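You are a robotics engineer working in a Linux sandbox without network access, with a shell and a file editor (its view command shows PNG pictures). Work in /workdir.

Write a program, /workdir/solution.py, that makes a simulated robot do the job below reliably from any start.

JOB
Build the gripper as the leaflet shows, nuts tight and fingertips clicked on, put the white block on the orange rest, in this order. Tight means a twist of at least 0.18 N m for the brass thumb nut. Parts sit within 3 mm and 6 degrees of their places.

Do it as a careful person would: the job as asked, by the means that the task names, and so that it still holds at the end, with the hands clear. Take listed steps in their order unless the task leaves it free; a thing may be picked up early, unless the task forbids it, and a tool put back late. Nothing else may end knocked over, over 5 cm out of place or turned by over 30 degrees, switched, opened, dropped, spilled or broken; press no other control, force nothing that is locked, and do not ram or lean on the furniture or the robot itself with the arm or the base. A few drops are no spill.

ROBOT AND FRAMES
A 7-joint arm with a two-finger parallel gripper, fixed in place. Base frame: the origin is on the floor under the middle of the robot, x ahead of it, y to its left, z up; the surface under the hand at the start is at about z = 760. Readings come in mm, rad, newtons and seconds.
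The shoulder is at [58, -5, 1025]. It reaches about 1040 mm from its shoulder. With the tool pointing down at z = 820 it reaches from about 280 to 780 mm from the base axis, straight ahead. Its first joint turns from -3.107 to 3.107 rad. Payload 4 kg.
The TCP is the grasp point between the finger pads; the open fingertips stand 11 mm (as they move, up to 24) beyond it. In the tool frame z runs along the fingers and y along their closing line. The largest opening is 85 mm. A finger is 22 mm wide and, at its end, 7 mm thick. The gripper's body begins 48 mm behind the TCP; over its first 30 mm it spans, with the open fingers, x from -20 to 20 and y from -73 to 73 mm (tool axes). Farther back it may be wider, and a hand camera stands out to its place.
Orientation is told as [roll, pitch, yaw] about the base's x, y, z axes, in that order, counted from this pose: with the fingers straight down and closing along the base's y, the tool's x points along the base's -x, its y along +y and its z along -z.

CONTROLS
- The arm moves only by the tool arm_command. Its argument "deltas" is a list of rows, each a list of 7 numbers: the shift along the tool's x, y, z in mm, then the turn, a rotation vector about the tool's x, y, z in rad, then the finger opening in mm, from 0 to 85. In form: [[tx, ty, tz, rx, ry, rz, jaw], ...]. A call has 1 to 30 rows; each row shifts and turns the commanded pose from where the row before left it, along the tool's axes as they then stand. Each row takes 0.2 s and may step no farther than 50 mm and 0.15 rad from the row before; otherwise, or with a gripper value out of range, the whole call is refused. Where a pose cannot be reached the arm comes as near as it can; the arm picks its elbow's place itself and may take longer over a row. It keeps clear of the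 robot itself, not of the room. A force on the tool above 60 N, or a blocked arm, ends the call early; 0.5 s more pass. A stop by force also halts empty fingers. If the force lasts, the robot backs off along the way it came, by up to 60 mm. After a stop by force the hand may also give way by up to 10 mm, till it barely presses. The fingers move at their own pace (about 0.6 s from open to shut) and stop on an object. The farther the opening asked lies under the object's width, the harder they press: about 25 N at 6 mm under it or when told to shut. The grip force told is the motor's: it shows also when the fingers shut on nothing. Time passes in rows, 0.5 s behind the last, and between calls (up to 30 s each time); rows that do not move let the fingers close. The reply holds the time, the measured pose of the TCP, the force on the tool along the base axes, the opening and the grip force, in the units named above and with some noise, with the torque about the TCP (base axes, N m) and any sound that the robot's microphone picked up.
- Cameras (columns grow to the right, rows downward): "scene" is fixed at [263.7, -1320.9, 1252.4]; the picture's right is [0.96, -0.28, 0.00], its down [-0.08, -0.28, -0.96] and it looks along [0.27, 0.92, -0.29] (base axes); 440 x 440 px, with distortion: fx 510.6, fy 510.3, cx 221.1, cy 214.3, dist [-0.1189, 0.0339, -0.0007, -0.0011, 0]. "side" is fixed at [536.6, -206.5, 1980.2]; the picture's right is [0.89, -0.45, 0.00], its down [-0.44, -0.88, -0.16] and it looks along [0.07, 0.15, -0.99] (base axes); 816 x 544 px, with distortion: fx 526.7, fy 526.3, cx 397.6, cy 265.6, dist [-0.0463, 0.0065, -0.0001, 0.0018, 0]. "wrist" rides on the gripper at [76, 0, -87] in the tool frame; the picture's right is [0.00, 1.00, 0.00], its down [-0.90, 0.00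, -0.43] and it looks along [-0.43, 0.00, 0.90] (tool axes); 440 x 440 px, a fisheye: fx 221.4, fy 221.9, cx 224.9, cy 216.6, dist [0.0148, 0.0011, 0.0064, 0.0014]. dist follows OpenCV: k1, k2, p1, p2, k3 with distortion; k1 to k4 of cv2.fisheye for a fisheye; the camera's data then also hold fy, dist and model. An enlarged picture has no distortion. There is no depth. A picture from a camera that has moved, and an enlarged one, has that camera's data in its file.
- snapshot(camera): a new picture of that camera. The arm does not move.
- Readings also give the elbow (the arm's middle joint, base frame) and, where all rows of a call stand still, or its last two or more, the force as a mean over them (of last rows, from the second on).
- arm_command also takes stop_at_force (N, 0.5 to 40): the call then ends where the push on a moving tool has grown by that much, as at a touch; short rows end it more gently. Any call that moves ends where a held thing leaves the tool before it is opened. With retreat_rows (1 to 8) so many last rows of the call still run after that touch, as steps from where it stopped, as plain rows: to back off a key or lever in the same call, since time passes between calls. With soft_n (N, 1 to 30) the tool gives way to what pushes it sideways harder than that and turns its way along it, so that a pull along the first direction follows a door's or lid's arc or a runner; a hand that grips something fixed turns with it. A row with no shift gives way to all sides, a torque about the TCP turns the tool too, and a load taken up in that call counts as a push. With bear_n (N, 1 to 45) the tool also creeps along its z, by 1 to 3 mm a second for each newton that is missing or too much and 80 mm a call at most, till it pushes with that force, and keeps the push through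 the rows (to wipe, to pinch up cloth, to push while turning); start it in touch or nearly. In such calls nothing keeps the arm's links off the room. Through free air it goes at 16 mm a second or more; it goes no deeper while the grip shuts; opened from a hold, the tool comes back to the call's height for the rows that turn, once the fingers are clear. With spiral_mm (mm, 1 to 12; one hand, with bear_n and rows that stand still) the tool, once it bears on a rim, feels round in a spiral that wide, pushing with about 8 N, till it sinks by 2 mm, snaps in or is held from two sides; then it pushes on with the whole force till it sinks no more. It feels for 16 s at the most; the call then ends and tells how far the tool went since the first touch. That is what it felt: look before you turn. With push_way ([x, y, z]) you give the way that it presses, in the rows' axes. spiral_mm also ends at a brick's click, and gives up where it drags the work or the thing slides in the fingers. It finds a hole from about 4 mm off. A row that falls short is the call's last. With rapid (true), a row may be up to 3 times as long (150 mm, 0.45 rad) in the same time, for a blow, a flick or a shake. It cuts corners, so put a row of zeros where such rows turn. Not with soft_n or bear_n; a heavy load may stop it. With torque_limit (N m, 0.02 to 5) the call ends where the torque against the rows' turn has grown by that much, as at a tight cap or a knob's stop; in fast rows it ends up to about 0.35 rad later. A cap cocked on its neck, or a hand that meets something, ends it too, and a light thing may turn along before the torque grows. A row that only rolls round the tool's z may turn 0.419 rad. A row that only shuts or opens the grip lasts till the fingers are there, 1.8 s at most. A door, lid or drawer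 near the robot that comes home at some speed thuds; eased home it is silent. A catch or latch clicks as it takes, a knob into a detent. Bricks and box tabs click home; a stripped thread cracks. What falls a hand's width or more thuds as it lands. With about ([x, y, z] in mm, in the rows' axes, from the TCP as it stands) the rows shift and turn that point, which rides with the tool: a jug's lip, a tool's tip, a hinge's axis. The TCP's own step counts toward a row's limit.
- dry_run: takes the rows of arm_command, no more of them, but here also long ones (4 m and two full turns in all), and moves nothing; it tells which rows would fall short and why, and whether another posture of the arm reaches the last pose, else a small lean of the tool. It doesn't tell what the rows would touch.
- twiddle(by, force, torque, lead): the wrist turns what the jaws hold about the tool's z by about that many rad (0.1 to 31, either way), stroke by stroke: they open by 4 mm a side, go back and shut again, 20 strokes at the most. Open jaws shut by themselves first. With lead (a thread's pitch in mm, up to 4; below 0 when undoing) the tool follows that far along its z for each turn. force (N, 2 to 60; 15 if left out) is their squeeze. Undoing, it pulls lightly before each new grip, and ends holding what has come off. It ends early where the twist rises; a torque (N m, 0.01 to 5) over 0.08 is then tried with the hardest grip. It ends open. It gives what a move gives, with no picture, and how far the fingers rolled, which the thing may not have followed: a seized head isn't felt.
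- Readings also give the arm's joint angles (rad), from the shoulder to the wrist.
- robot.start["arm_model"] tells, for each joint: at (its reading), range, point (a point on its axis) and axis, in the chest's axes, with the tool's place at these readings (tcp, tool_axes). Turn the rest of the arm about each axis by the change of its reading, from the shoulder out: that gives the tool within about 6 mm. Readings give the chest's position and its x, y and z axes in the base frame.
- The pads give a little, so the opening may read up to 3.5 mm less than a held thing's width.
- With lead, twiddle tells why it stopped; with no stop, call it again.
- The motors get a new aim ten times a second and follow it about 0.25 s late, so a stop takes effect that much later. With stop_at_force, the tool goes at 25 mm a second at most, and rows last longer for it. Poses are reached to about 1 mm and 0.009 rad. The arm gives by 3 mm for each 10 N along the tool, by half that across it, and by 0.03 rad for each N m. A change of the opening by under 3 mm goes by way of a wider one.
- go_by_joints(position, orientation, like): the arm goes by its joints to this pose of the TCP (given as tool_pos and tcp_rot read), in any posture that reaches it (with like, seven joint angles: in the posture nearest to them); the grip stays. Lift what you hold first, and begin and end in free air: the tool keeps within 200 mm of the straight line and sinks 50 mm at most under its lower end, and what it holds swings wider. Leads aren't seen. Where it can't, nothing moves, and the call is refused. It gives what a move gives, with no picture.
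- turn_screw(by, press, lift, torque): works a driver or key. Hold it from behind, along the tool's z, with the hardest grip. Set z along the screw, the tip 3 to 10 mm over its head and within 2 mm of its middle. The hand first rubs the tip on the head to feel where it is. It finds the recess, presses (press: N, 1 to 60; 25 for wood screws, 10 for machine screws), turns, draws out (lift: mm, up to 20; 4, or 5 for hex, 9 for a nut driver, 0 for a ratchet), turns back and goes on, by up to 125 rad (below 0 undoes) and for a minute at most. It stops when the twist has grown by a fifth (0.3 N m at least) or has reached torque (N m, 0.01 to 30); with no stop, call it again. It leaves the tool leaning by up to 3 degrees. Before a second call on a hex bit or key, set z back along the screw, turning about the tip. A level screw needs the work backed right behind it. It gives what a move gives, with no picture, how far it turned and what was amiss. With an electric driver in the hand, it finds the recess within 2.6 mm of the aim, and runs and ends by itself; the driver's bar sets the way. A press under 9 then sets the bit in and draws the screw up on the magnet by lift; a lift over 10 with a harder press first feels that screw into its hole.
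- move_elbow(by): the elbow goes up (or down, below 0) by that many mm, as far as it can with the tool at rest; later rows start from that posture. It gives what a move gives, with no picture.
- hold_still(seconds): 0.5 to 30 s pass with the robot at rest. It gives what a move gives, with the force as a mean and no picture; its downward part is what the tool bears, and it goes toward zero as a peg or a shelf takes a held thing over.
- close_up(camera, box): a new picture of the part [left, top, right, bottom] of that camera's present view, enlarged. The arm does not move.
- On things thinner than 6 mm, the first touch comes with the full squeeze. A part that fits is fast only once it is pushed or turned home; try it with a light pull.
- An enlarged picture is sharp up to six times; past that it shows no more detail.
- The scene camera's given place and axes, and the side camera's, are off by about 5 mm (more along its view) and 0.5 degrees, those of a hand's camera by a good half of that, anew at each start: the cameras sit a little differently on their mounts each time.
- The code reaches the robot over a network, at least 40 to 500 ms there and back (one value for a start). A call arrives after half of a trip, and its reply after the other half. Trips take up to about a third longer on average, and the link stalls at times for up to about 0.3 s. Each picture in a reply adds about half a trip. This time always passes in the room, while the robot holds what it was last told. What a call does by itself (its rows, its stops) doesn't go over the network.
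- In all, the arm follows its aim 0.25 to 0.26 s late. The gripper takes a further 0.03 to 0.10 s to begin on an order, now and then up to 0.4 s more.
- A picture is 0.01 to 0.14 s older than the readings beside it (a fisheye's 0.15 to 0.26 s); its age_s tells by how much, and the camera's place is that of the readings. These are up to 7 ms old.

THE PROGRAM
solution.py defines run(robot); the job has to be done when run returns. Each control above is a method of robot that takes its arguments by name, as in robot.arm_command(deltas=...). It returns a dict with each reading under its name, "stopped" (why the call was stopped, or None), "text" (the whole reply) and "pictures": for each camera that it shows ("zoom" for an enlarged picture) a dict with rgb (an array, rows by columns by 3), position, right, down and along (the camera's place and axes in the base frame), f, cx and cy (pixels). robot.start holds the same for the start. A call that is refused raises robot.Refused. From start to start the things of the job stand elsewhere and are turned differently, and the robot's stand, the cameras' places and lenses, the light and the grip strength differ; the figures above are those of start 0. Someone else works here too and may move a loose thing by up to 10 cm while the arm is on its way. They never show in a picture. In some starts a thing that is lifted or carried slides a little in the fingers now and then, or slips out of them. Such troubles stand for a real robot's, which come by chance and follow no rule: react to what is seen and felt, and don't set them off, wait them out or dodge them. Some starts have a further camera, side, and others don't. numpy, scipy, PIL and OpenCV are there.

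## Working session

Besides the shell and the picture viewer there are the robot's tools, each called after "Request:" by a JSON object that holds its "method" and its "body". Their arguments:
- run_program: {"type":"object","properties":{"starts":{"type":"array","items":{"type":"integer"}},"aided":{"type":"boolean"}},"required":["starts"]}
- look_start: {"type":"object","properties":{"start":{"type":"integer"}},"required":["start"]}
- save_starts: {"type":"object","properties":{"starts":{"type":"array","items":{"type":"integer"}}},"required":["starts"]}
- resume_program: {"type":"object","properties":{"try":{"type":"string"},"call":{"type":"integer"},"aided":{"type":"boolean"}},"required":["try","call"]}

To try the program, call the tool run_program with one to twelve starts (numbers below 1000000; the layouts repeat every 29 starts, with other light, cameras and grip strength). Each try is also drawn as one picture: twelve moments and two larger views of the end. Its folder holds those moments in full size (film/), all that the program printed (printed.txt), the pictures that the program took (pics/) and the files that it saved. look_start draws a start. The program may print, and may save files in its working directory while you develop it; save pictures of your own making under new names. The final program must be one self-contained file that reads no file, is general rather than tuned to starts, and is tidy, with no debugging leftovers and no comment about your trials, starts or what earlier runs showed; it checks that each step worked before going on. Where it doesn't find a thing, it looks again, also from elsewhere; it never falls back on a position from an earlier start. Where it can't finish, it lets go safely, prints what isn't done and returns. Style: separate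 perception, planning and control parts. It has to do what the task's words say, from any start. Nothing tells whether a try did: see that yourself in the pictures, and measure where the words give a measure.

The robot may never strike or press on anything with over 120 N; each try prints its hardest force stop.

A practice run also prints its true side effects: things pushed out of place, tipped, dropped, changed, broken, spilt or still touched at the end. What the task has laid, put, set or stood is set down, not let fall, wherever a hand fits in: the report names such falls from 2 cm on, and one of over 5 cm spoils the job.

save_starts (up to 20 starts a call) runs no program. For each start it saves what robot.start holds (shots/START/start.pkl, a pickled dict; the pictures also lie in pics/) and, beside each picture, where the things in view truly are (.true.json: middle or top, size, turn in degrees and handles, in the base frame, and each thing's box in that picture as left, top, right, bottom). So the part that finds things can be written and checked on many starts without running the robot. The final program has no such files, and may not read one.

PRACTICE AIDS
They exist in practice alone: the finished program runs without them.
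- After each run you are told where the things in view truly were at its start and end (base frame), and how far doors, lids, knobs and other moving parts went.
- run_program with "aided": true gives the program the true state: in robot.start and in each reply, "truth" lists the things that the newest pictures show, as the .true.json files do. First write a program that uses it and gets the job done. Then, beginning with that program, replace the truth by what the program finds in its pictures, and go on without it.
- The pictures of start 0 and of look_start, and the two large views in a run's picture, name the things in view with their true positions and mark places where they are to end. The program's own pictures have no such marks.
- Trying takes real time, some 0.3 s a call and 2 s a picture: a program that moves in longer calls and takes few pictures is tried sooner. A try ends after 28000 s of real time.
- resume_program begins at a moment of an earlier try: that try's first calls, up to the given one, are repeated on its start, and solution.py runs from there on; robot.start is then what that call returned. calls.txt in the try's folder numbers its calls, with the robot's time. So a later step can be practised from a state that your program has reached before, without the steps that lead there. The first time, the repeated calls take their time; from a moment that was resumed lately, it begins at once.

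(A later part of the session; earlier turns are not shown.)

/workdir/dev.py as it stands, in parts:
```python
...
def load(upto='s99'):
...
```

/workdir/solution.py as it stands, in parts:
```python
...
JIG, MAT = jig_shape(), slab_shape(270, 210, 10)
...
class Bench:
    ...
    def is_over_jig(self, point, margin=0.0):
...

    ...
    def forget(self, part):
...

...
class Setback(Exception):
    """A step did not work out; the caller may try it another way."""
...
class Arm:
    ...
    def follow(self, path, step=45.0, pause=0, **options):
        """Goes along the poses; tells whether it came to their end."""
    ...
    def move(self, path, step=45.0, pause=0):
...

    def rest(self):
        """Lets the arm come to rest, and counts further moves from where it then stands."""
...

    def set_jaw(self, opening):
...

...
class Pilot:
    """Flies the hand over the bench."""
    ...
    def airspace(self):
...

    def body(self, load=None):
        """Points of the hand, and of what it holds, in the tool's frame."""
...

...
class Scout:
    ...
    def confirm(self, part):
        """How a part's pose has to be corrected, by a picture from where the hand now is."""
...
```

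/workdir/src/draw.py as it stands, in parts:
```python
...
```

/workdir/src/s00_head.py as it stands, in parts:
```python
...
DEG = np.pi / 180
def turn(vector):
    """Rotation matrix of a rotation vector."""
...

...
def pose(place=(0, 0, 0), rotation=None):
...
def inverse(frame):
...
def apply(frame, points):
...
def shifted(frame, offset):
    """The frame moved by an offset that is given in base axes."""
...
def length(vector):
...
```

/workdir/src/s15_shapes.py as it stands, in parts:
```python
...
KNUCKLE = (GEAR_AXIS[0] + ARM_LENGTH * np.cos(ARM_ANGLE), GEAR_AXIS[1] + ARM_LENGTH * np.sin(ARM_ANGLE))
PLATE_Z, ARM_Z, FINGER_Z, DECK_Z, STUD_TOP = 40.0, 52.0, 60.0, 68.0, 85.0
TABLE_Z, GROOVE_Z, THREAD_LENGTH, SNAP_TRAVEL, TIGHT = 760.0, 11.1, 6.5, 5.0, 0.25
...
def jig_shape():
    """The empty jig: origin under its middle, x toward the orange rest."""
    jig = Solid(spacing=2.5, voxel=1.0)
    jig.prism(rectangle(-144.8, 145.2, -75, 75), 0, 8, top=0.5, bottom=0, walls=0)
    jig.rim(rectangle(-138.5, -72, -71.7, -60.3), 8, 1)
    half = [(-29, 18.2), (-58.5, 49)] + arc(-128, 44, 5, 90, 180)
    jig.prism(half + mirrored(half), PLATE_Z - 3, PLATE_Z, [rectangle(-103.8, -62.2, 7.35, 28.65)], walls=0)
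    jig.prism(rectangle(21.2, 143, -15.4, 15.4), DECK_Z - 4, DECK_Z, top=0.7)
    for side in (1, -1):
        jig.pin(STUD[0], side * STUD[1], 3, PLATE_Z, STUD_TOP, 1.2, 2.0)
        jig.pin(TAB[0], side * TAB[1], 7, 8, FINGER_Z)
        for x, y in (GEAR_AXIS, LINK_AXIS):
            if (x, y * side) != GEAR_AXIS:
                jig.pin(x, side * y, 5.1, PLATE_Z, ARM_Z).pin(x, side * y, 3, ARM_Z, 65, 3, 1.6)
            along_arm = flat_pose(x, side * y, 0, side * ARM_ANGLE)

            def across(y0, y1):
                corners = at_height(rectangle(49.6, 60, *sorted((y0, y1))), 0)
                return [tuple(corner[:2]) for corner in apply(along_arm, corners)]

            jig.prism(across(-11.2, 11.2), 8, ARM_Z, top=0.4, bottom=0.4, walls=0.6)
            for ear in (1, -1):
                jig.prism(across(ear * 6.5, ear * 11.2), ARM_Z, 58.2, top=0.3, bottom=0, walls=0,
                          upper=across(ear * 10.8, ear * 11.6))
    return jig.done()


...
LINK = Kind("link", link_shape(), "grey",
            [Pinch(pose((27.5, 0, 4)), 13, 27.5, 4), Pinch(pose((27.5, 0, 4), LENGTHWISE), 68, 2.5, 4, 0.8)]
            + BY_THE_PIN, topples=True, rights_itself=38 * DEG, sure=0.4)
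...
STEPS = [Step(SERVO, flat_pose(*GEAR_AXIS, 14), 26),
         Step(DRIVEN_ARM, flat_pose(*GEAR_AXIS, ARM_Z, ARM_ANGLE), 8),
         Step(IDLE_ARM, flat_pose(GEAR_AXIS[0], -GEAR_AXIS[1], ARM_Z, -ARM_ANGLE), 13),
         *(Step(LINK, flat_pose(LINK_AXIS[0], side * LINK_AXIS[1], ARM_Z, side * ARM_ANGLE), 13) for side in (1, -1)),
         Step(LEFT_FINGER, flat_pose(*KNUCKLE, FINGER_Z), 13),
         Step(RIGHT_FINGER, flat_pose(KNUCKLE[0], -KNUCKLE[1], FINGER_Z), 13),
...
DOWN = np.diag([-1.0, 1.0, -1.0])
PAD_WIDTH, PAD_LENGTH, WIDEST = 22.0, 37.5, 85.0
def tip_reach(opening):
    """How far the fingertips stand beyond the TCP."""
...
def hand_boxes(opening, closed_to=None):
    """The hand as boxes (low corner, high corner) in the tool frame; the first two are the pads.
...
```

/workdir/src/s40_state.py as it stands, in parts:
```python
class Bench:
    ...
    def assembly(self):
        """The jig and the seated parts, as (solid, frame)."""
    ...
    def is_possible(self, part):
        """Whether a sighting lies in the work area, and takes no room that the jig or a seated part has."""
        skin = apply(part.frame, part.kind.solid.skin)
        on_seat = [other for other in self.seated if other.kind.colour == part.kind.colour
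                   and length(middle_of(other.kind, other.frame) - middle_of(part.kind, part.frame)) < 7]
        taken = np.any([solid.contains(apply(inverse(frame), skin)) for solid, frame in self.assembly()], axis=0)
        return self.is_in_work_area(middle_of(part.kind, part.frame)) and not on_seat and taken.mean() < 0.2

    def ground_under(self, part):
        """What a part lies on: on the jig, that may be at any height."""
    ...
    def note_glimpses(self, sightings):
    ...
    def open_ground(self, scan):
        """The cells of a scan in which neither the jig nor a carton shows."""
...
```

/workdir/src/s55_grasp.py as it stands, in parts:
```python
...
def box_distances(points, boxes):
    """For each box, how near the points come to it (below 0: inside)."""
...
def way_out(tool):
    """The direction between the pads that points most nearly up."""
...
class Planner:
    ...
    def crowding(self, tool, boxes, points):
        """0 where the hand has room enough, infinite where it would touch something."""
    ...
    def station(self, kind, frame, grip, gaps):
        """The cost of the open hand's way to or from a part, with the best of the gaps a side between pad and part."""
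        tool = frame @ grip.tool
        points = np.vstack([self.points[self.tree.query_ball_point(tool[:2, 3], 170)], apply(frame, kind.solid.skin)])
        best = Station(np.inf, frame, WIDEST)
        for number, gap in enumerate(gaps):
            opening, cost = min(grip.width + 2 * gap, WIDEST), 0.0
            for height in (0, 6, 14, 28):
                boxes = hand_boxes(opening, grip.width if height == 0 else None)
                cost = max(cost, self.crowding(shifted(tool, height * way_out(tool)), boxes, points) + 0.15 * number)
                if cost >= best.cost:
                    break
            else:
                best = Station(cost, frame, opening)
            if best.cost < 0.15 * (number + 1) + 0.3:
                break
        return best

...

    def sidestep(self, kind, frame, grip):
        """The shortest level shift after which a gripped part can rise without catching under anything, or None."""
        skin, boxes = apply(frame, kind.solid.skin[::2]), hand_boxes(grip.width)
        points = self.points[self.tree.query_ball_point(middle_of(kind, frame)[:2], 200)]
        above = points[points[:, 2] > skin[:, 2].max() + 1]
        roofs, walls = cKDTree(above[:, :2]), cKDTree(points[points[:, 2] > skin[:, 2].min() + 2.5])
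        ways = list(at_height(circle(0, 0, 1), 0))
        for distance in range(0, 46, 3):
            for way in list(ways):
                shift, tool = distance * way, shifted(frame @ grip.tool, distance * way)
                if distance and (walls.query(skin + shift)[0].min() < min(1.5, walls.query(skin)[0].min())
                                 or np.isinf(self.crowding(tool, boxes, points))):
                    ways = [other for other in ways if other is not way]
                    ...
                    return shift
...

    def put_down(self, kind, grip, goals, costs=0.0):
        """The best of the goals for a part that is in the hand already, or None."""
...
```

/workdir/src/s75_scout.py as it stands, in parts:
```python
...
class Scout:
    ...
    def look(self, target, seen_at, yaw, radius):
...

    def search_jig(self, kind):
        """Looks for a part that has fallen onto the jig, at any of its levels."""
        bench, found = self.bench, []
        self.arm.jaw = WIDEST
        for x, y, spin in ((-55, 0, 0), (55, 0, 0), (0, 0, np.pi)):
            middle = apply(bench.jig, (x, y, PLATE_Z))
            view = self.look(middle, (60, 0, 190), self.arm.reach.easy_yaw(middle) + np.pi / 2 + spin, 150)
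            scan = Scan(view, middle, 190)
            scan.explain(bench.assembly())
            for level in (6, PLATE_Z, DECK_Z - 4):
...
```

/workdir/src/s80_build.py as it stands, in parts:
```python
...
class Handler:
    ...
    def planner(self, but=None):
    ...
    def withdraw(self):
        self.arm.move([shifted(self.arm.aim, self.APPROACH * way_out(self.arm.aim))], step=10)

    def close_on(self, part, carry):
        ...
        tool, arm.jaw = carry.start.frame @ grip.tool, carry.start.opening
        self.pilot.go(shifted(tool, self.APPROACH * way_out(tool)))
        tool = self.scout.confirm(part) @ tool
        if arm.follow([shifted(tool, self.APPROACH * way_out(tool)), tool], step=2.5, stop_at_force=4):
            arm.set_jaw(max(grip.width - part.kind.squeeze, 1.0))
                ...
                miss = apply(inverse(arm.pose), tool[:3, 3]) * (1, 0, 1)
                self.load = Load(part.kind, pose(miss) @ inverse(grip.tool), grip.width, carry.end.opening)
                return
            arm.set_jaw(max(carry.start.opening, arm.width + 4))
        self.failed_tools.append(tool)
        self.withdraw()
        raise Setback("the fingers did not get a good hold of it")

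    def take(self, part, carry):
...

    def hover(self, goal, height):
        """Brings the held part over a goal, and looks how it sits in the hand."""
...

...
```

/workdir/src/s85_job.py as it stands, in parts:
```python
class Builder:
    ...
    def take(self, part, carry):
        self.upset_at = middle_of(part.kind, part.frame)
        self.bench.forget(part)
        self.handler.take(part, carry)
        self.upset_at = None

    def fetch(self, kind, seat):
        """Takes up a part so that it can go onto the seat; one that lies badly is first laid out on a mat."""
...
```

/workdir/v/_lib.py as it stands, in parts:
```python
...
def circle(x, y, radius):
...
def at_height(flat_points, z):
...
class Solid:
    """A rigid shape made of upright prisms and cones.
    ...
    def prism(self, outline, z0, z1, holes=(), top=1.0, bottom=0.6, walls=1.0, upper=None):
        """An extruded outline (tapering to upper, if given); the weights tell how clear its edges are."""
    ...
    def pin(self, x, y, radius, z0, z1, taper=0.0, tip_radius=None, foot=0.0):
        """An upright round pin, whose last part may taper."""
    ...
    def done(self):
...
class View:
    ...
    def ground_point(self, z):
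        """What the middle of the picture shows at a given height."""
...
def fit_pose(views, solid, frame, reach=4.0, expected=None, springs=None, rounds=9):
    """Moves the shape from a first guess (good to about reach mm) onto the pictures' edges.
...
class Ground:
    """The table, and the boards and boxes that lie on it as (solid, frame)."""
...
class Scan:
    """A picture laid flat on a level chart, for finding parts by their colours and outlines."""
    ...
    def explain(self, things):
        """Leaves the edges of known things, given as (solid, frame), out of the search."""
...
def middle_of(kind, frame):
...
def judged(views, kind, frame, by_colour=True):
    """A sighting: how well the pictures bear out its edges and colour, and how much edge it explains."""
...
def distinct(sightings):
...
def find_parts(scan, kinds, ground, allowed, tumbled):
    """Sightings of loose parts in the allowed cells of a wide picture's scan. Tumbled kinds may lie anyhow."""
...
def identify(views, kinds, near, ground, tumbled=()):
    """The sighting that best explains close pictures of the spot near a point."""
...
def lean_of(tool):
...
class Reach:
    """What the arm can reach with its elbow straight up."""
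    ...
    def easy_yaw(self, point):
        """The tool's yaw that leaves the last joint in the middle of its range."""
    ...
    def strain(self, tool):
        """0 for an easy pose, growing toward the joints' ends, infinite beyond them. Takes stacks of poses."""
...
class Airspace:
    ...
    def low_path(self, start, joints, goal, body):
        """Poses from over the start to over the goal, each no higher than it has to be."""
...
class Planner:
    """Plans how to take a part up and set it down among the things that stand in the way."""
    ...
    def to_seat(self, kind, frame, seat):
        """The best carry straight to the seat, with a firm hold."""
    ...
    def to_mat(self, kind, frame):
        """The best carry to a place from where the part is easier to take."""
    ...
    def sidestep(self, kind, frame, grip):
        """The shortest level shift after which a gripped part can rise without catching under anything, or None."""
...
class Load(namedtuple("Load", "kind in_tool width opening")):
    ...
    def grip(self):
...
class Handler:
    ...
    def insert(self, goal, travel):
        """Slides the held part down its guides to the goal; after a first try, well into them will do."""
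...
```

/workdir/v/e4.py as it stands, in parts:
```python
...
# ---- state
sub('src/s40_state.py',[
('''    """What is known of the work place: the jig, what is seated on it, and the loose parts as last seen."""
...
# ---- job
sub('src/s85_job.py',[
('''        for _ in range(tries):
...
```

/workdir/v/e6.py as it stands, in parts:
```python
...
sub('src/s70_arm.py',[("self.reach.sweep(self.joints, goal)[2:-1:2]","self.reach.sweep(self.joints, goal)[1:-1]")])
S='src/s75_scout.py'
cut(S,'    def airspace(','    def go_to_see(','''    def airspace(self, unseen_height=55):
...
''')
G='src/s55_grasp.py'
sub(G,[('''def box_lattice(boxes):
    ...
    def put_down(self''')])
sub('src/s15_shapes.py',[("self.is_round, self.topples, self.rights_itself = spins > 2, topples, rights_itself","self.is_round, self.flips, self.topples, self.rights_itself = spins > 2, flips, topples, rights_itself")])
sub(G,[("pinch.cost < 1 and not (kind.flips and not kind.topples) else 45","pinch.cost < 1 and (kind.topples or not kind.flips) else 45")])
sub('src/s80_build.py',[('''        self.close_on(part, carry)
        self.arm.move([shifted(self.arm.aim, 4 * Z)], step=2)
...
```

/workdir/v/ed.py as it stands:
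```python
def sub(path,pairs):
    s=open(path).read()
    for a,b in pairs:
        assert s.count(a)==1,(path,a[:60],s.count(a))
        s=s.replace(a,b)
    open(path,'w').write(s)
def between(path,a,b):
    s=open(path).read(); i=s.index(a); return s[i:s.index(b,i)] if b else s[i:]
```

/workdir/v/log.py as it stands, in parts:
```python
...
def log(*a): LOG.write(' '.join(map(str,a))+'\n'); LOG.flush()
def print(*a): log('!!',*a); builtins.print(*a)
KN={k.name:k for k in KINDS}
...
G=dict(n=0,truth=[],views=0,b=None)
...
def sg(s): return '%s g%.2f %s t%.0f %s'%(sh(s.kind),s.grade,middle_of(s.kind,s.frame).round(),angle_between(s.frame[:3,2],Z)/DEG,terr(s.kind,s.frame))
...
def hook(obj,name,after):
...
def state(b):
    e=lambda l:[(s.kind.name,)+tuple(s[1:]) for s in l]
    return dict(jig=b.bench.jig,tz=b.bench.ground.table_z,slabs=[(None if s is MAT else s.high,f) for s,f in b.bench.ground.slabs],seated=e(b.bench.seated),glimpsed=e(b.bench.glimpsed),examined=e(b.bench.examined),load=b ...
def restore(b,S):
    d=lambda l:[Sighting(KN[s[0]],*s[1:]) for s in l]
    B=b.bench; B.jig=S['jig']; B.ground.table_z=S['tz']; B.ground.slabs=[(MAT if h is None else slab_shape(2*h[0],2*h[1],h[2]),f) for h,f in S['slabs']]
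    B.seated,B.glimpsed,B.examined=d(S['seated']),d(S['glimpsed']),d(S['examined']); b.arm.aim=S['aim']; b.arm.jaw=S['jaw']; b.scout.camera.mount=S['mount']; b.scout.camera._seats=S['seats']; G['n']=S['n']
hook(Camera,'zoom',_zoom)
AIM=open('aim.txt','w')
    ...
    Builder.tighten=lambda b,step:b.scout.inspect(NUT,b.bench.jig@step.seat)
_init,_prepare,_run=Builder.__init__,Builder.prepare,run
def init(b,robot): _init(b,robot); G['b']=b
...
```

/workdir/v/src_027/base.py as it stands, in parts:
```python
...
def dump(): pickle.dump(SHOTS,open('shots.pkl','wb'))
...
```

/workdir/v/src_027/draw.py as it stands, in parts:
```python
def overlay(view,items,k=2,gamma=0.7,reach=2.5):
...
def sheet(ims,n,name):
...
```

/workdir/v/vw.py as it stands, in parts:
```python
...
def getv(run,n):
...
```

```bash
cd /workdir; ./mk v/log.py; cat dev.py | head -60; grep -n "STEP 4" -A60 runs/027_start26/log.txt | cut -c1-200 | head -90; K=1.2 N=3 ./py v/vw.py 027_start26 85r 86r 87r
```

```text
2592 solution.py
import glob,pickle,json,sys,os,time
def load(upto='s99'):
    src=''.join(open(f).read() for f in sorted(glob.glob('/workdir/src/s[0-9][0-9]_*.py')) if os.path.basename(f)[:3]<=upto)
    return src
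def lib(g,upto='s99'):
    src=load(upto); open('/workdir/v/_lib.py','w').write(src)
    exec(compile(src,'/workdir/v/_lib.py','exec'),g)
    exec(compile(open('/workdir/src/draw.py').read(),'/workdir/src/draw.py','exec'),g)
96:STEP 4 link call 369 clock 688 real 1107 cpu 101
97-  to_seat 1.3(g0.8 s0.0 e0.5) w13 o24/20 lean 0/0 1s
98-  confirm v84 d[-0.  0. -0.] r[ 0.  -0.  -0.1] err[ 0.4 -0.2  0.7] tilt0
99-  took w12.5 g29
100-   #378 go_by_j {} z893.2 F [-0.1  0.9  0.5] Tz -0.02 w0.0 g23 the held thing left the tool; the commanded pose is now the measured one 
101-!! Setback in fitting the link: the arm was stopped on its way.
102-  inspect v86 g0.14 d[ 0.7 -0.9 -0. ] r[-0.  -0.   1.7] err[-54.6  -2.4  -0.3] tilt0
103-  id v88 link g0.12 [382. -81. 781.] t13 err[ -55.9 -193.9    1. ] tilt0 2s
104-  id v90 link g0.13 [ 234.  271.  782.] t37 err[-222.4  115.6  -40.7] tilt0 2s
105-  id v92 link g0.05 [ 208.  455.  776.] t116 err[-247.9  299.9  -46.7] tilt0 2s
106-  id v94 right finger g0.79 [ 473. -111.  779.] t0 err[ 0.2 -0.1  0.5] tilt0 2s
107-survey v103 cover 0.88; right finger 0.74; left finger 0.78; fingertip 0.81; thumb nut 0.81; thumb nut 0.91; spacer 0.90; spacer 0.80; fingertip 0.64; link 0.47; spacer 0.52; link 0.37; spacer 0.4
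108-  id v104 link g0.16 [379. -82. 790.] t29 err[ -59.4 -194.8   10.3] tilt0 1s
109-  id v106 link g0.24 [ 466.  280.  771.] t83 err[  9.9 125.3 -51.8] tilt0 1s
110-  id v108 link g0.13 [ 236.  267.  772.] t36 err[-219.8  112.2  -51.4] tilt0 1s
111-  id v110 link g0.09 [ 235.   18.  777.] t91 err[-203.2  -95.    -2.6] tilt0 2s
112-  id v112 link g0.13 [ 240.  229.  791.] t91 err[-197.5  116.2   10.9] tilt0 3s
113-  id v114 link g0.03 [ 219.  454.  774.] t29 err[-236.7  299.4  -49. ] tilt0 2s
114-  id v116 left finger g0.74 [ 548. -111.  779.] t0 err[ 0.6 -0.   0.5] tilt0 2s
115-  id v118 right finger g0.78 [ 473. -111.  779.] t0 err[ 0.2 -0.3  0.5] tilt0 3s
116-survey v133 cover 0.88; right finger 0.74; left finger 0.77; fingertip 0.91; thumb nut 0.92; fingertip 0.75; spacer 0.88; spacer 0.79; thumb nut 0.67; right finger 0.42; spacer 0.60; spacer 0.67; 
117-  id v134 link g0.09 [380. -83. 789.] t167 err[ -58.3 -196.2    9.2] tilt0 3s
118-  id v136 link g0.26 [ 814.  783.  770.] t114 err[358.3 627.8 -53.2] tilt0 2s
119-  id v138 link g0.12 [236. -92. 783.] t142 err[-202.1 -205.5    2.6] tilt0 2s
120-  id v140 link g0.12 [ 267.   53.  793.] t128 err[-171.1  -60.4   13.2] tilt0 2s
121-  id v142 link g0.13 [ 227.  267.  758.] t180 err[-210.8  154.3  -22. ] tilt0 3s
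122-  id v144 right finger g0.10 [ 234.  197.  755.] t172 err[-238.8  308.2  -22.6] tilt0 3s
123-  id v146 link g0.03 [ 225.  451.  759.] t157 err[-230.7  295.9  -64.1] tilt0 3s
124-  id v148 link g0.15 [ 792. -304.  771.] t90 err[ 354.  -416.6   -8.8] tilt0 3s
125-  id v150 link g0.19 [ 659. -595.  784.] t110 err[ 221.4 -708.1    4.1] tilt0 3s
126-  id v152 left finger g0.79 [ 548. -111.  779.] t0 err[ 0.6 -0.2  0.5] tilt0 3s
127-  id v154 right finger g0.77 [ 473. -111.  779.] t0 err[ 0.2 -0.1  0.5] tilt0 3s
128-  id v156 right finger g0.29 [ 444.  277.  778.] t79 err[-29.3 387.6   0.5] tilt0 4s
129-  id v158 left finger g0.18 [ 727.   21.  769.] t103 err[180.  131.6  -8.8] tilt0 3s
130-!! Setback in fitting the link: there is no place to look from.
131-survey v167 cover 0.88; right finger 0.74; left finger 0.77; fingertip 0.81; thumb nut 0.82; thumb nut 0.92; fingertip 0.75; spacer 0.89; spacer 0.79; link 0.48; spacer 0.55; spacer 0.50; spacer 0
132-  id v168 link g0.13 [382. -81. 781.] t13 err[ -55.9 -193.9    1.1] tilt0 2s
133-  id v170 link g0.27 [ 469.  268.  770.] t103 err[ 13.  113.3 -53.3] tilt0 2s
134-  id v172 link g0.10 [ 232.  270.  771.] t0 err[-223.5  114.7  -52.3] tilt0 2s
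135-  id v174 link g0.14 [ 236.  233.  792.] t91 err[-201.7  120.4   12.3] tilt0 2s
136-  id v176 link g0.02 [ 221.  452.  770.] t26 err[-234.6  296.8  -52.8] tilt0 2s
137-  id v178 link g0.08 [ 254.  213.  786.] t55 err[-183.6   99.6    5.8] tilt0 2s
138-  id v180 left finger g0.79 [ 548. -111.  779.] t0 err[ 0.5 -0.2  0.5] tilt0 2s
139-  id v182 right finger g0.80 [ 473. -111.  779.] t0 err[ 0.2 -0.1  0.5] tilt0 2s
140-survey v197 cover 0.88; right finger 0.74; left finger 0.78; thumb nut 0.82; fingertip 0.91; thumb nut 0.92; spacer 0.93; fingertip 0.75; spacer 0.80; left finger 0.43; right finger 0.41; spacer 0
141-  id v198 right finger g0.17 [ 650. -515.  763.] t180 err[ 102.7 -404.4  -14.7] tilt0 2s
142-  id v200 link g0.22 [ 687.   50.  775.] t82 err[248.5 -62.9  -5.4] tilt0 1s
143-  id v202 link g0.08 [ 395.  560.  791.] t167 err[-60.8 405.  -32.1] tilt0 1s
144-  id v204 link g0.13 [ 738. -219.  781.] t100 err[ 299.5 -332.2    1. ] tilt0 1s
145-  id v206 link g0.20 [ 813.  782.  770.] t117 err[356.8 626.7 -53.2] tilt0 2s
146-  id v208 link g0.11 [ 232.  266.  755.] t171 err[-206.2  152.5  -24.8] tilt0 3s
147-  id v210 link g0.09 [240. -85. 772.] t133 err[-198.2 -197.9   -7.7] tilt0 3s
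148-  id v212 link g0.12 [ 238.   45.  768.] t157 err[-200.1  -67.6  -12.1] tilt0 3s
149-  id v214 link g0.09 [ 266. -259.  787.] t123 err[-172.  -371.6    7.4] tilt0 3s
150-  id v216 left finger g0.78 [ 548. -111.  779.] t0 err[ 0.7  0.   0.5] tilt0 3s
151-  id v218 right finger g0.79 [ 473. -111.  779.] t0 err[ 0.4 -0.1  0.5] tilt0 3s
152-  id v220 left finger g0.25 [ 401.  269.  769.] t78 err[-71.5 380.   -9.3] tilt0 4s
153-  id v222 link g0.18 [379. -84. 790.] t36 err[ -59.2 -197.    10.1] tilt0 3s
154-  id v224 link g0.12 [ 814. -319.  761.] t167 err[ 376.2 -432.5  -18.8] tilt0 3s
155-  id v226 left finger g0.18 [ 508.  122.  777.] t103 err[ 35.1 232.8  -0.5] tilt0 4s
156-!! Setback in fitting the link: there is no place to look from.
```

View /workdir/v/a.png

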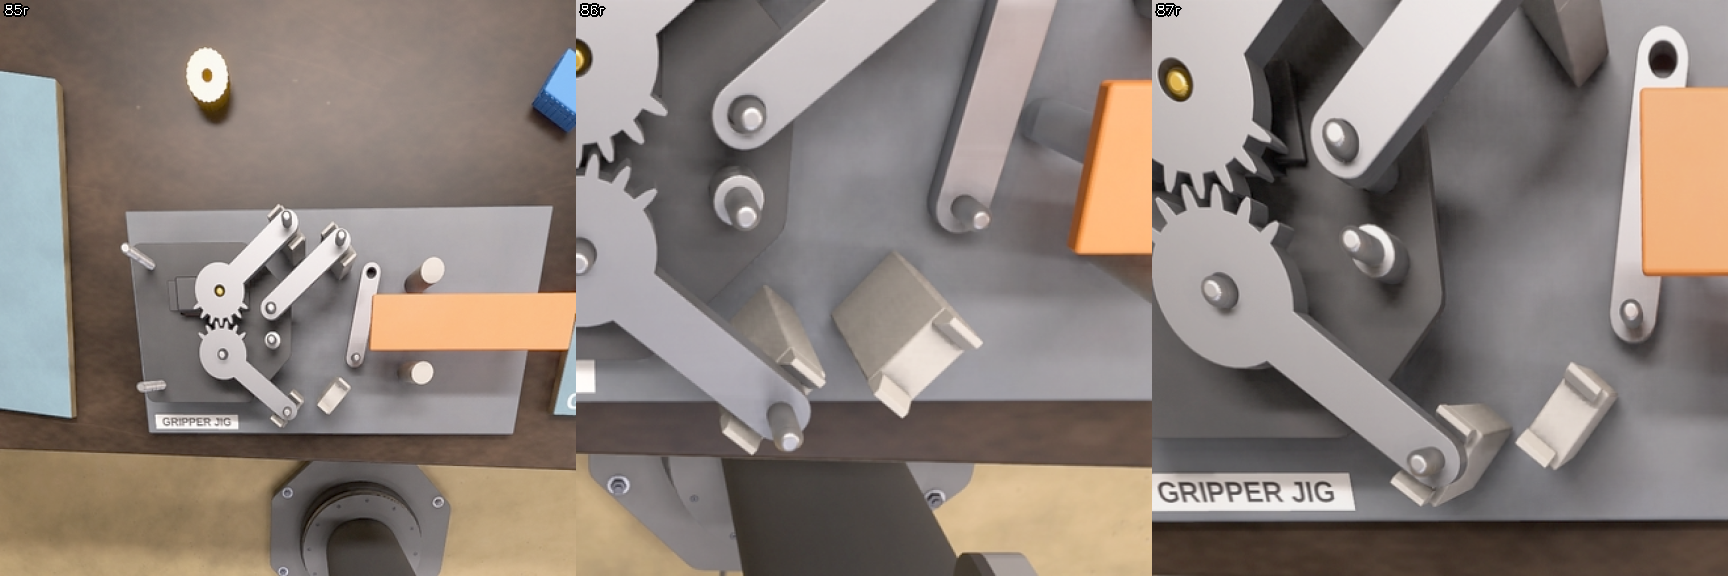

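```bash
cd /workdir; cat > v/e7.py <<'E'
import sys; sys.path.insert(0,'/workdir/v')
from ed import *
sub('src/s75_scout.py',[(between('src/s75_scout.py','    def search_jig(self, kind):',None),
'''    def search_jig(self, kind):
        """Looks from three sides for a part that has fallen onto the jig."""
        bench, views = self.bench, []
        self.arm.jaw = WIDEST
        for x, spin in ((-55, 0), (55, 0), (0, np.pi)):
            middle = apply(bench.jig, (x, 0, PLATE_Z))
            views.append(self.look(middle, (60, 0, 190), self.arm.reach.easy_yaw(middle) + np.pi / 2 + spin, 150))
        bench.note_glimpses(find_on_jig(views, kind, bench)[:3])
''')])
s=open('src/s40_state.py').read()
s+='''

def find_on_jig(views, kind, bench):
    """Sightings of a part that lies on the jig at any of its levels, as all of the pictures bear them out."""
    guesses = []
    for view in views:
        scan = Scan(view, view.ground_point(bench.jig[2, 3] + PLATE_Z), 190)
        scan.explain(bench.assembly())
        for level in (BASE_Z, PLATE_Z, DECK_Z - 4):
            guesses += find_parts(scan, [kind], Ground(bench.jig[2, 3] + level), ~bench.open_ground(scan), [kind])
    sightings = [judged(views, kind, fit_pose(views, kind.solid, guess.frame, 4)) for guess in guesses]
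    return distinct(sighting for sighting in sightings if sighting.grade > 0.25 and bench.is_possible(sighting))
'''
open('src/s40_state.py','w').write(s)
sub('src/s40_state.py',[("skin = apply(part.frame, part.kind.solid.skin)\n","skin = apply(part.frame, part.kind.solid.skin) + 3 * Z\n")])
sub('src/s15_shapes.py',[("PLATE_Z, ARM_Z, FINGER_Z, DECK_Z, STUD_TOP = 40.0,","BASE_Z, PLATE_Z, ARM_Z, FINGER_Z, DECK_Z, STUD_TOP = 8.0, 40.0,"),
("-75, 75), 0, 8, top","-75, 75), 0, BASE_Z, top"),("-60.3), 8, 1)","-60.3), BASE_Z, 1)"),("TAB[1], 7, 8, FINGER_Z","TAB[1], 7, BASE_Z, FINGER_Z"),("11.2), 8, ARM_Z","11.2), BASE_Z, ARM_Z")])
E
python v/e7.py; cat > v/k9.py <<'E'
from vw import *
import time
vs=[getv('027_start26',n) for n in (85,86,87)]; B=vs[0].B; t=time.time()
print([(x['name'],x['centre'],x.get('tilt')) for x in vs[0].truth if 'link' in x['name']])
found=find_on_jig(vs[:1]+vs[2:],LINK,B)
print([(round(s.grade,2),middle_of(LINK,s.frame).round().tolist()) for s in found],'%.0fs'%(time.time()-t))
lead=found[0]; vs=vs[1:]
p=identify(vs,[LINK],middle_of(LINK,lead.frame),B.ground_under(lead),[LINK]); print(p.grade,middle_of(LINK,p.frame),p.frame[2,2],apply(inverse(B.jig),middle_of(LINK,p.frame)))
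pickle.dump(p.frame,open('v/k9.pkl','wb'))
S=pickle.load(open('runs/027_start26/state4.pkl','rb')); P=Planner(Reach(S['start']),B.ground,B.assembly())
for g in (lambda:P.to_seat(LINK,p.frame,B.jig@STEPS[4].seat),lambda:P.to_mat(LINK,p.frame)):
    f=g()
    print(f and (f.cost,f.grip.width,lean_of(f.start.frame@f.grip.tool)/DEG,apply(inverse(B.jig),(f.start.frame@f.grip.tool)[:3,3]),P.sidestep(LINK,p.frame,f.grip)),'%.0fs'%(time.time()-t))
E
./py v/k9.py
```

```text
[('finger link', [456.0, 155.0, 823.0], 0), ('finger link', [438.0, 113.0, 780.0], 0)]
[(np.float64(0.64), [439.0, 113.0, 777.0]), (np.float64(0.42), [356.0, 238.0, 789.0]), (np.float64(0.39), [369.0, 182.0, 800.0]), (np.float64(0.33), [407.0, 88.0, 774.0]), (np.float64(0.27), [398.0, 23.0, 819.0]), (np.float64(0.26), [383.0, 261.0, 791.0])] 8s
0.47809891140766475 [438.5 112.2 779.1] 0.9998992615159448 [21.5  8.  19. ]
None 131s
None 176s
```

```bash
cd /workdir; cat src/draw.py; cat > v/m1.py <<'E'
from vw import *
ims=[]
for run,n in (('027_start26',86),('027_start26',4),('027_start26',5),('027_start13',4),('027_start13',5),('027_start13',2)):
    v=getv(run,n); z=getv(run,12); jig=z.B.jig; v.frame=v.told@z.S['mount']
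    S=Solid().pin(36,0,5,8,64,foot=1).pin(128,0,5,8,64,foot=1).done()
    im=overlay(v,[(S,jig)],k=1); s=560/max(im.shape[:2]); ims.append(cv2.resize(im,None,fx=s,fy=s))
sheet(ims,3,'v/a.png')
E
./py v/m1.py
```

```text
def overlay(view,items,k=2,gamma=0.7,reach=2.5):
    im=(255*(view.rgb[...,::-1]/255.)**gamma).astype(np.uint8)
    im=cv2.resize(im,None,fx=k,fy=k,interpolation=cv2.INTER_CUBIC)
    for solid,frame in items:
        m=match_edges(view,solid,frame,reach,3000)
        if m is None: continue
        for p,o,s in zip(m.pixels,m.offsets,m.strength):
            c=(0,255,0) if s>0.25 and abs(o)<1.2 else (0,255,255) if s>0.25 else (0,0,255)
            q=((p+0.5)*k-0.5)
            cv2.circle(im,(int(q[0]*16),int(q[1]*16)),int(10 if k>1 else 6),c,-1,cv2.LINE_AA,4)
    return im
def sheet(ims,n,name):
    ims=list(ims); h=max(i.shape[0] for i in ims); w=max(i.shape[1] for i in ims)
    ims=[np.pad(i,((0,h-i.shape[0]),(0,w-i.shape[1]),(0,0))) for i in ims]
    while len(ims)%n: ims.append(np.zeros_like(ims[0]))
    cv2.imwrite(name,np.vstack([np.hstack(ims[i:i+n]) for i in range(0,len(ims),n)]))
def label(im,t,y=14):
    cv2.putText(im,t,(4,y),0,0.45,(0,0,0),3); cv2.putText(im,t,(4,y),0,0.45,(255,255,255),1); return im
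```

View /workdir/v/a.png

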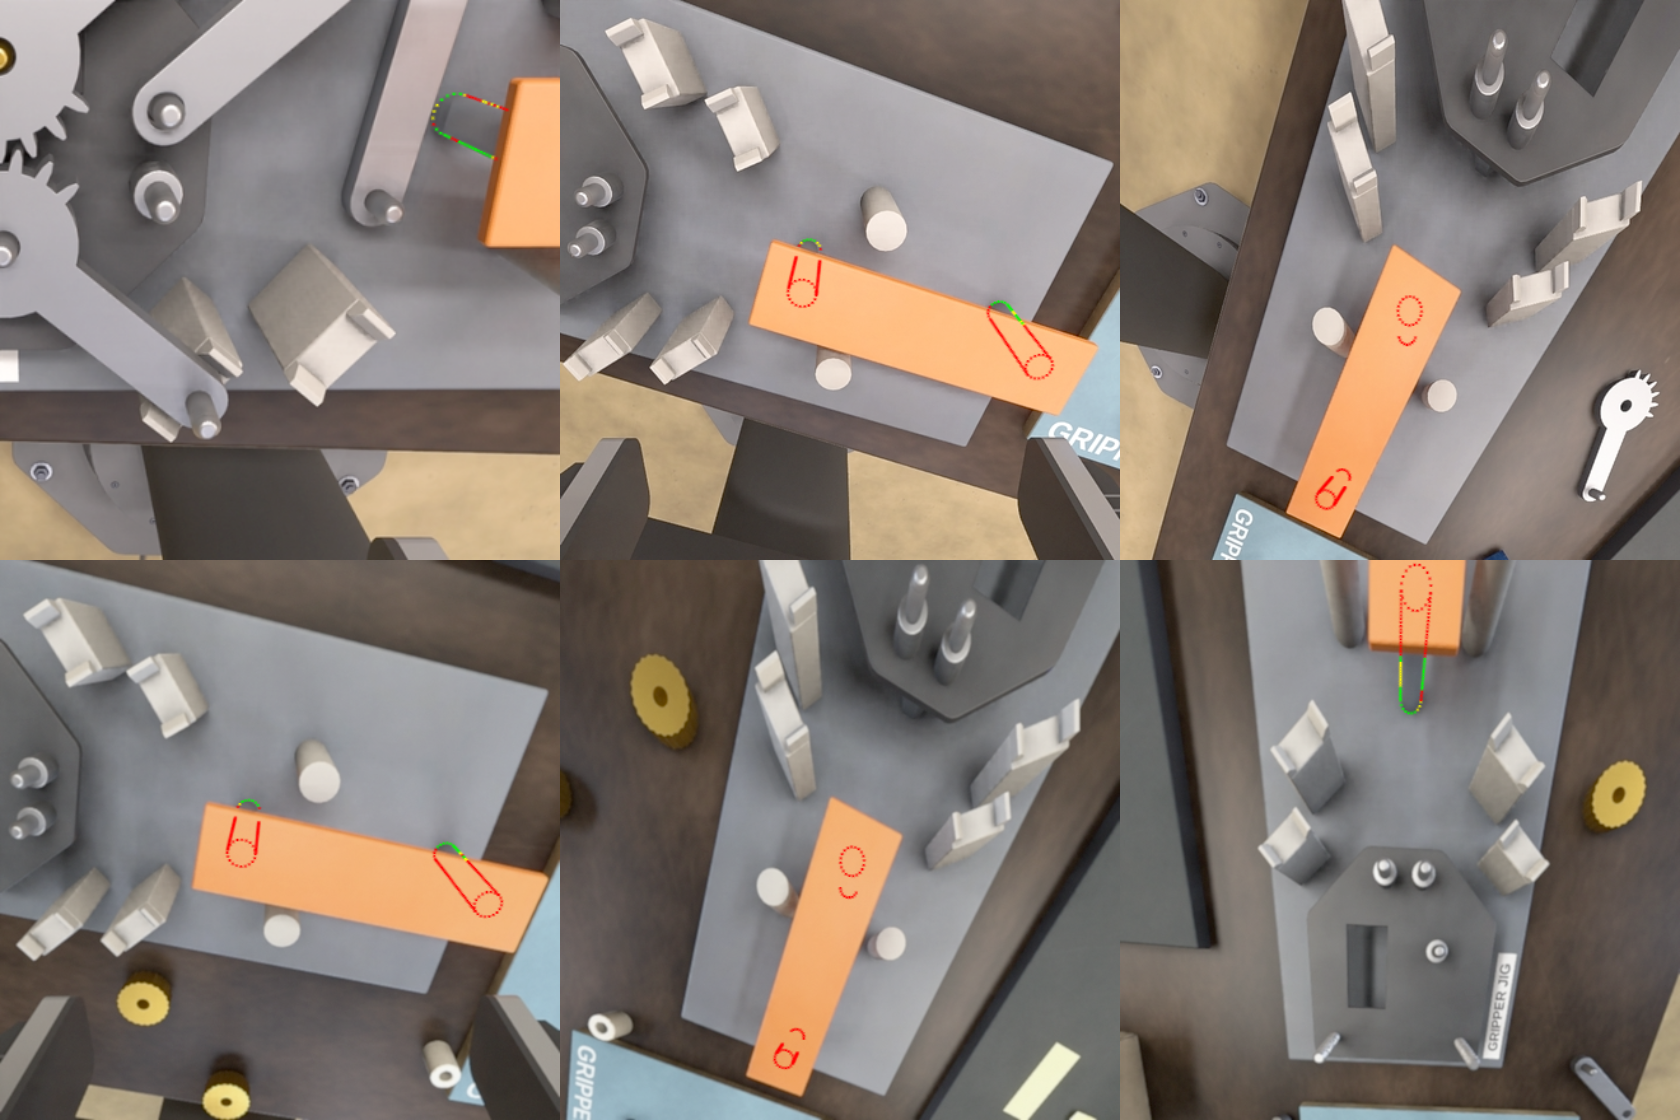

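```bash
cd /workdir; cat > v/e8.py <<'E'
import sys; sys.path.insert(0,'/workdir/v')
from ed import *
sub('src/s15_shapes.py',[("DECK_Z - 4, DECK_Z, top=0.7)\n","DECK_Z - 4, DECK_Z, top=0.7)\n    for x in (-36, 36, 128):\n        jig.prism(circle(x, 0, 5), BASE_Z, DECK_Z - 4 if x > 0 else PLATE_Z - 3, top=0, bottom=0, walls=0)\n")])
sub('src/s55_grasp.py',[(between('src/s55_grasp.py','    def sidestep(','    def put_down('),
'''    def points_near(self, point, radius):
        return self.points[self.tree.query_ball_point(point[:2], radius)]

    def free_shifts(self, skin):
        """The level shifts, the shortest first, along which a part with this skin meets nothing."""
        walls = cKDTree(self.points[self.points[:, 2] > skin[:, 2].min() + 3])
        least, shifts = min(1.5, walls.query(skin)[0].min() - 0.5), []
        for way in at_height(circle(0, 0, 1), 0):
            shifts += itertools.takewhile(lambda shift: walls.query(skin + shift)[0].min() >= least,
                                          np.outer(np.arange(3, 61, 3), way))
        return sorted(shifts, key=length)

    def can_shift(self, tool, opening, shift):
        """Whether the hand has room all along a shift."""
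        boxes, points = hand_boxes(opening), self.points_near(tool[:3, 3], 200)
        return all(np.isfinite(self.crowding(shifted(tool, share * shift), boxes, points))
                   for share in np.linspace(0, 1, int(length(shift) / 6) + 2))

    def sidestep(self, kind, frame, grip):
        """The shortest level shift after which a gripped part can rise without catching under anything, or None."""
        skin = apply(frame, kind.solid.skin[::2])
        roofs = cKDTree(self.points[self.points[:, 2] > skin[:, 2].max() + 1, :2])
        for shift in [0 * X] + self.free_shifts(skin):
            if roofs.query((skin + shift)[:, :2])[0].min() > 1.8:
                if self.can_shift(frame @ grip.tool, grip.width, shift):
                    return shift
        return None

    def presses(self, skin):
        """Poses in which the tips of the shut fingers bear on a part's top, the easiest first."""
        tops = [point for point in skin[np.argsort(-skin[:, 2])]
                if not np.any((np.abs(skin - point)[:, :2].max(1) < 2.5) & (skin[:, 2] > point[2] + 1))]
        spots, tools = [], []
        for point in tops:
            if all(length(point - spot) > 7 for spot in spots):
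                spots.append(point)
        for yaw, (x, y), lean in itertools.product(range(0, 360, 30), ((1, 0), (-1, 0), (0, 1), (0, -1)), (0, 18, 36)):
            rotation = turn(Z * yaw * DEG) @ DOWN @ turn(np.cross((x, y, 0), Z) * lean * DEG)
            edge = np.array([x * (PAD_WIDTH / 2 - 3 * (not lean)), y * (7 - 3 * (not lean)), tip_reach(0)])
            tools += [pose(spot - rotation @ edge, rotation) for spot in spots]
        costs = self.reach.strain(np.array(tools)) + lean_of(np.array(tools))
        return [tools[index] for index in np.argsort(costs) if np.isfinite(costs[index])
                and box_distances(apply(inverse(tools[index]), skin), hand_boxes(0)).min() > -1
                and self.can_shift(tools[index], 0, 30 * Z)]

    def drag(self, kind, frame, is_safe):
        """For a part that cannot be gripped: where to press on it, and the shift that draws it most into the open."""
        skin = apply(frame, kind.solid.skin[::2])
        standing = cKDTree(self.points[self.points[:, 2] > skin[:, 2].min() + 3, :2])

        def openness(shift):
            return np.minimum(standing.query((skin + shift)[:, :2])[0], 40).mean() - 0.03 * length(shift)

        shifts = [shift for shift in self.free_shifts(skin)[::2]
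                  if openness(shift) > openness(0 * X) + 2 and is_safe(skin + shift)]
        tools = self.presses(skin)[:40] if shifts else []
        for shift, tool in itertools.product(sorted(shifts, key=openness, reverse=True), tools):
            if self.can_shift(tool, 0, shift) and self.can_shift(shifted(tool, shift), 0, 30 * Z):
                return tool, shift
        return None

'''),
("np.vstack([self.points[self.tree.query_ball_point(tool[:2, 3], 170)], apply","np.vstack([self.points_near(tool[:3, 3], 170), apply")])
E
python v/e8.py; cat > v/k10.py <<'E'
from vw import *
import time
B=getv('027_start26',85).B; t=time.time(); f=pickle.load(open('v/k9.pkl','rb'))
S=pickle.load(open('runs/027_start26/state4.pkl','rb')); P=Planner(Reach(S['start']),B.ground,B.assembly())
skin=apply(f,LINK.solid.skin[::2]); J=inverse(B.jig)
sh=P.free_shifts(skin); print(len(sh),[(J[:3,:3]@s).round() for s in sh if length(s)>20][::3],time.time()-t)
pr=P.presses(skin); print(len(pr),time.time()-t)
for p in pr[:12]: print(apply(J,apply(p,Z*tip_reach(0))),J[:3,:3]@p[:3,2],J[:3,:3]@p[:3,1])
r=P.drag(LINK,f,lambda p:True); print(r and (apply(J,apply(r[0],Z*tip_reach(0))),J[:3,:3]@r[1]),time.time()-t)
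E
./py v/k10.py
```

```text
99 [array([ 1., 21.,  0.]), array([ 1., 24.,  0.]), array([ 6., 26.,  0.]), array([ 1., 33.,  0.]), array([ 9., 35.,  0.]), array([ 1., 42.,  0.]), array([11., 44.,  0.]), array([12., 50.,  0.]), array([14., 58.,  0.])] 0.11623859405517578
8 25.18361473083496
[31.5 32.2 20.4] [-0.  -0.6 -0.8] [-0.  -0.8  0.6]
[29.7 23.8 20.5] [-0.  -0.6 -0.8] [-0.  -0.8  0.6]
[29.7 23.8 20.5] [-0.  -0.6 -0.8] [ 0.   0.8 -0.6]
[24.  35.8 20.6] [-0.  -0.6 -0.8] [-0.  -0.8  0.6]
[28.7 33.  20.4] [-0.3 -0.5 -0.8] [-0.4 -0.7  0.6]
[24.  35.8 20.6] [-0.  -0.6 -0.8] [ 0.   0.8 -0.6]
[31.5 32.2 20.4] [-0.  -0.6 -0.8] [ 0.   0.8 -0.6]
[28.7 33.  20.4] [-0.3 -0.5 -0.8] [ 0.4  0.7 -0.6]
(array([31.5, 32.2, 20.4]), array([14.3, 58.3,  0. ])) 48.99375319480896
```

```bash
cd /workdir; grep -h "left the tool" runs/02[57]*/log.txt | cut -c1-60 | awk '{print $2,$3,$4,$5}' | sort | head -40; grep -c "left the tool" runs/02[57]*/log.txt | tr '\n' ' '
```

```text
arm_com {} z817.8 F
arm_com {} z828.5 F
arm_com {} z831.0 F
arm_com {} z831.4 F
arm_com {} z833.0 F
arm_com {} z833.5 F
go_by_j {} z869.3 F
go_by_j {} z878.8 F
go_by_j {} z881.6 F
go_by_j {} z883.5 F
go_by_j {} z890.9 F
go_by_j {} z893.2 F
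go_by_j {} z893.2 F
go_by_j {} z894.5 F
go_by_j {} z895.8 F
go_by_j {} z896.6 F
go_by_j {} z897.1 F
go_by_j {} z897.2 F
go_by_j {} z898.2 F
go_by_j {} z905.1 F
go_by_j {} z916.3 F
go_by_j {} z917.8 F
runs/025_start0/log.txt:4 runs/025_start10/log.txt:0 runs/025_start11/log.txt:0 runs/025_start12/log.txt:0 runs/025_start15/log.txt:0 runs/025_start16/log.txt:1 runs/025_start17/log.txt:0 runs/025_start19/log.txt:0 runs/025_start20/log.txt:1 runs/025_start22/log.txt:0 runs/025_start4/log.txt:0 runs/025_start6/log.txt:1 runs/027_start13/log.txt:1 runs/027_start14/log.txt:0 runs/027_start15/log.txt:0 runs/027_start16/log.txt:3 runs/027_start18/log.txt:0 runs/027_start21/log.txt:0 runs/027_start23/log.txt:4 runs/027_start24/log.txt:2 runs/027_start25/log.txt:0 runs/027_start26/log.txt:2 runs/027_start28/log.txt:0 runs/027_start6/log.txt:3 
```

```bash
cd /workdir; cat > v/e9.py <<'E'
import sys; sys.path.insert(0,'/workdir/v')
from ed import *
sub('src/s55_grasp.py',[("def drag(self, kind, frame, is_safe):","def drag(self, kind, frame, jig):"),
("""        shifts = [shift for shift in self.free_shifts(skin)[::2]
                  if openness(shift) > openness(0 * X) + 2 and is_safe(skin + shift)]
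""","""        to_table_edge = max(0.0, apply(inverse(jig), middle_of(kind, frame))[1] + JIG.high[1] - 10)
        shifts = [shift for shift in self.free_shifts(skin)[::2]
                  if openness(shift) > openness(0 * X) + 2 and -shift @ jig[:3, 1] <= to_table_edge]
""")])
sub('src/s80_build.py',[("""        self.arm.move([shifted(self.arm.aim, self.APPROACH * way_out(self.arm.aim))], step=10)
""",'''        """Draws the hand back from a part, and out from between the jig's posts."""
        path = [shifted(self.arm.aim, self.APPROACH * way_out(self.arm.aim))]
        rise = self.bench.jig[2, 3] + STUD_TOP + 15 - path[0][2, 3]
        if rise > 0 and self.bench.is_over_jig(path[0][:3, 3], 60):
            path.append(shifted(path[0], rise * Z))
        self.arm.move(path, step=10)
'''),
("""        self.pilot.go(shifted(tool, self.APPROACH * way_out(tool)))
        tool = self.scout.confirm(part) @ tool
""","""        self.failed_tools.append(tool)
        self.pilot.go(shifted(tool, self.APPROACH * way_out(tool)))
        tool = self.scout.confirm(part) @ tool
"""),
("""carry.end.opening)
                return
""","""carry.end.opening)
                self.failed_tools.pop()
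                return
"""),
("""        self.failed_tools.append(tool)
        self.withdraw()
        raise Setback("the fingers did not""","""        self.withdraw()
        raise Setback("the fingers did not"""),
('''    def hover(self, goal, height):''','''    def drag(self, tool, shift):
        """Presses on a part with the shut fingers, and draws it along."""
        arm = self.arm
        arm.set_jaw(0)
        self.pilot.go(shifted(tool, self.APPROACH * Z))
        arm.follow([shifted(tool, 6 * Z), shifted(tool, -4 * Z)], step=1.5, stop_at_force=3)
        arm.follow([shifted(arm.aim, shift - Z)], step=3, stop_at_force=12)
        arm.move([shifted(arm.aim, 5 * Z)], step=3)
        self.withdraw()

    def hover(self, goal, height):''')])
sub('src/s85_job.py',[("""            else:
                self.bench.forget(part)
                break
        raise Setback("it cannot be taken as it lies")
""","""            else:
                self.draw_out(part, planner.drag(kind, part.frame, self.bench.jig))
        raise Setback("it cannot be brought to lie well")

    def draw_out(self, part, drag):
        self.bench.forget(part)
        if drag is None:
            raise Setback("it cannot be taken as it lies")
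        tool, shift = drag
        self.handler.drag(tool, shift)
        self.bench.note_glimpses([part._replace(frame=shifted(part.frame, shift))])
""")])
sub('v/log.py',[("n=G['n'])\ndef restore","n=G['n'],tumbled=[k.name for k in b.bench.tumbled])\ndef restore"),
("G['n']=S['n']\n","G['n']=S['n']; B.tumbled={KN[k] for k in S.get('tumbled',[])}\n"),
("_init,_prepare,_run=","""hook(Planner,'drag',lambda r,p,k,f,j:log('  drag',r and (apply(inverse(j),r[0][:3,3]),j[:3,:3].T@r[1]),'%.0fs'%G['dt']))
hook(Planner,'sidestep',lambda r,*a:log('  sidestep',r))
hook(g_,'find_on_jig',lambda r,v,*a:log('  onjig v%d'%v[0].n,'; '.join(sg(x) for x in r[:3])))
if os.path.exists('/workdir/v/DROP'):
    _go=Pilot.go; RNG=np.random.default_rng(); RATE=float(open('/workdir/v/DROP').read())
    def go(p,goal,load=None):
        a=p.arm
        if load and length((goal-a.aim)[:2,3])>60 and max(lean_of(a.aim),lean_of(goal))<32*DEG and RNG.random()<RATE and G.get('dropped')!=len(p.bench.seated):
            G['dropped']=len(p.bench.seated)
            path=p.airspace(33).low_path(a.aim,a.joints,goal,p.body(load)); k=RNG.integers(1,len(path)+1)
            a.move(path[:k]); j=a.jaw; a.set_jaw(a.width+10); a.set_jaw(j); a.rest()
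            log('  DROP',apply(inverse(p.bench.jig),middle_of(load.kind,a.pose@load.in_tool)))
            raise Setback('forced')
        return _go(p,goal,load)
    Pilot.go=go
_init,_prepare,_run=""")])
E
python v/e9.py; sed -i 's/^def print(\*a): log(.!!.,\*a); builtins.print(\*a)/def print(*a):\n    log("!!",*a)\n    if not str(a[0]).startswith("Setback"): builtins.print(str(a[0])[:90])/' v/log.py; grep -n "def print" -A3 v/log.py; echo 0.17 > v/DROP; ./mk v/log.py; python -m pyflakes solution.py 2>/dev/null | head
```

```text
6:def print(*a):
7-    log("!!",*a)
8-    if not str(a[0]).startswith("Setback"): builtins.print(str(a[0])[:90])
9-KN={k.name:k for k in KINDS}
2686 solution.py
```

```bash
cd /workdir; sed -i "s/b.arm.aim=S\['aim'\]; b.arm.jaw=S\['jaw'\];/same=length(np.subtract(S['pos'],b.arm.reading['tool_pos']))<1; b.arm.aim=S['aim'] if same else b.arm.pose; b.arm.jaw=S['jaw'] if same else b.arm.width;/" v/log.py; echo "027_start26 4 5" > v/resume.txt; mv v/DROP v/DROP_; ./mk v/log.py; sed -n 370,382p runs/027_start26/calls.txt | cut -c1-150
```

```text
2686 solution.py
370 696.6 s go_by_joints
371 699.2 s arm_command
372 699.4 s close_up
373 702.9 s arm_command
374 704.0 s arm_command
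375 705.2 s arm_command
376 706.6 s arm_command
377 707.7 s arm_command
378 715.5 s go_by_joints
379 716.6 s hold_still
380 717.9 s arm_command
381 724.6 s go_by_joints
382 726.3 s arm_command
```

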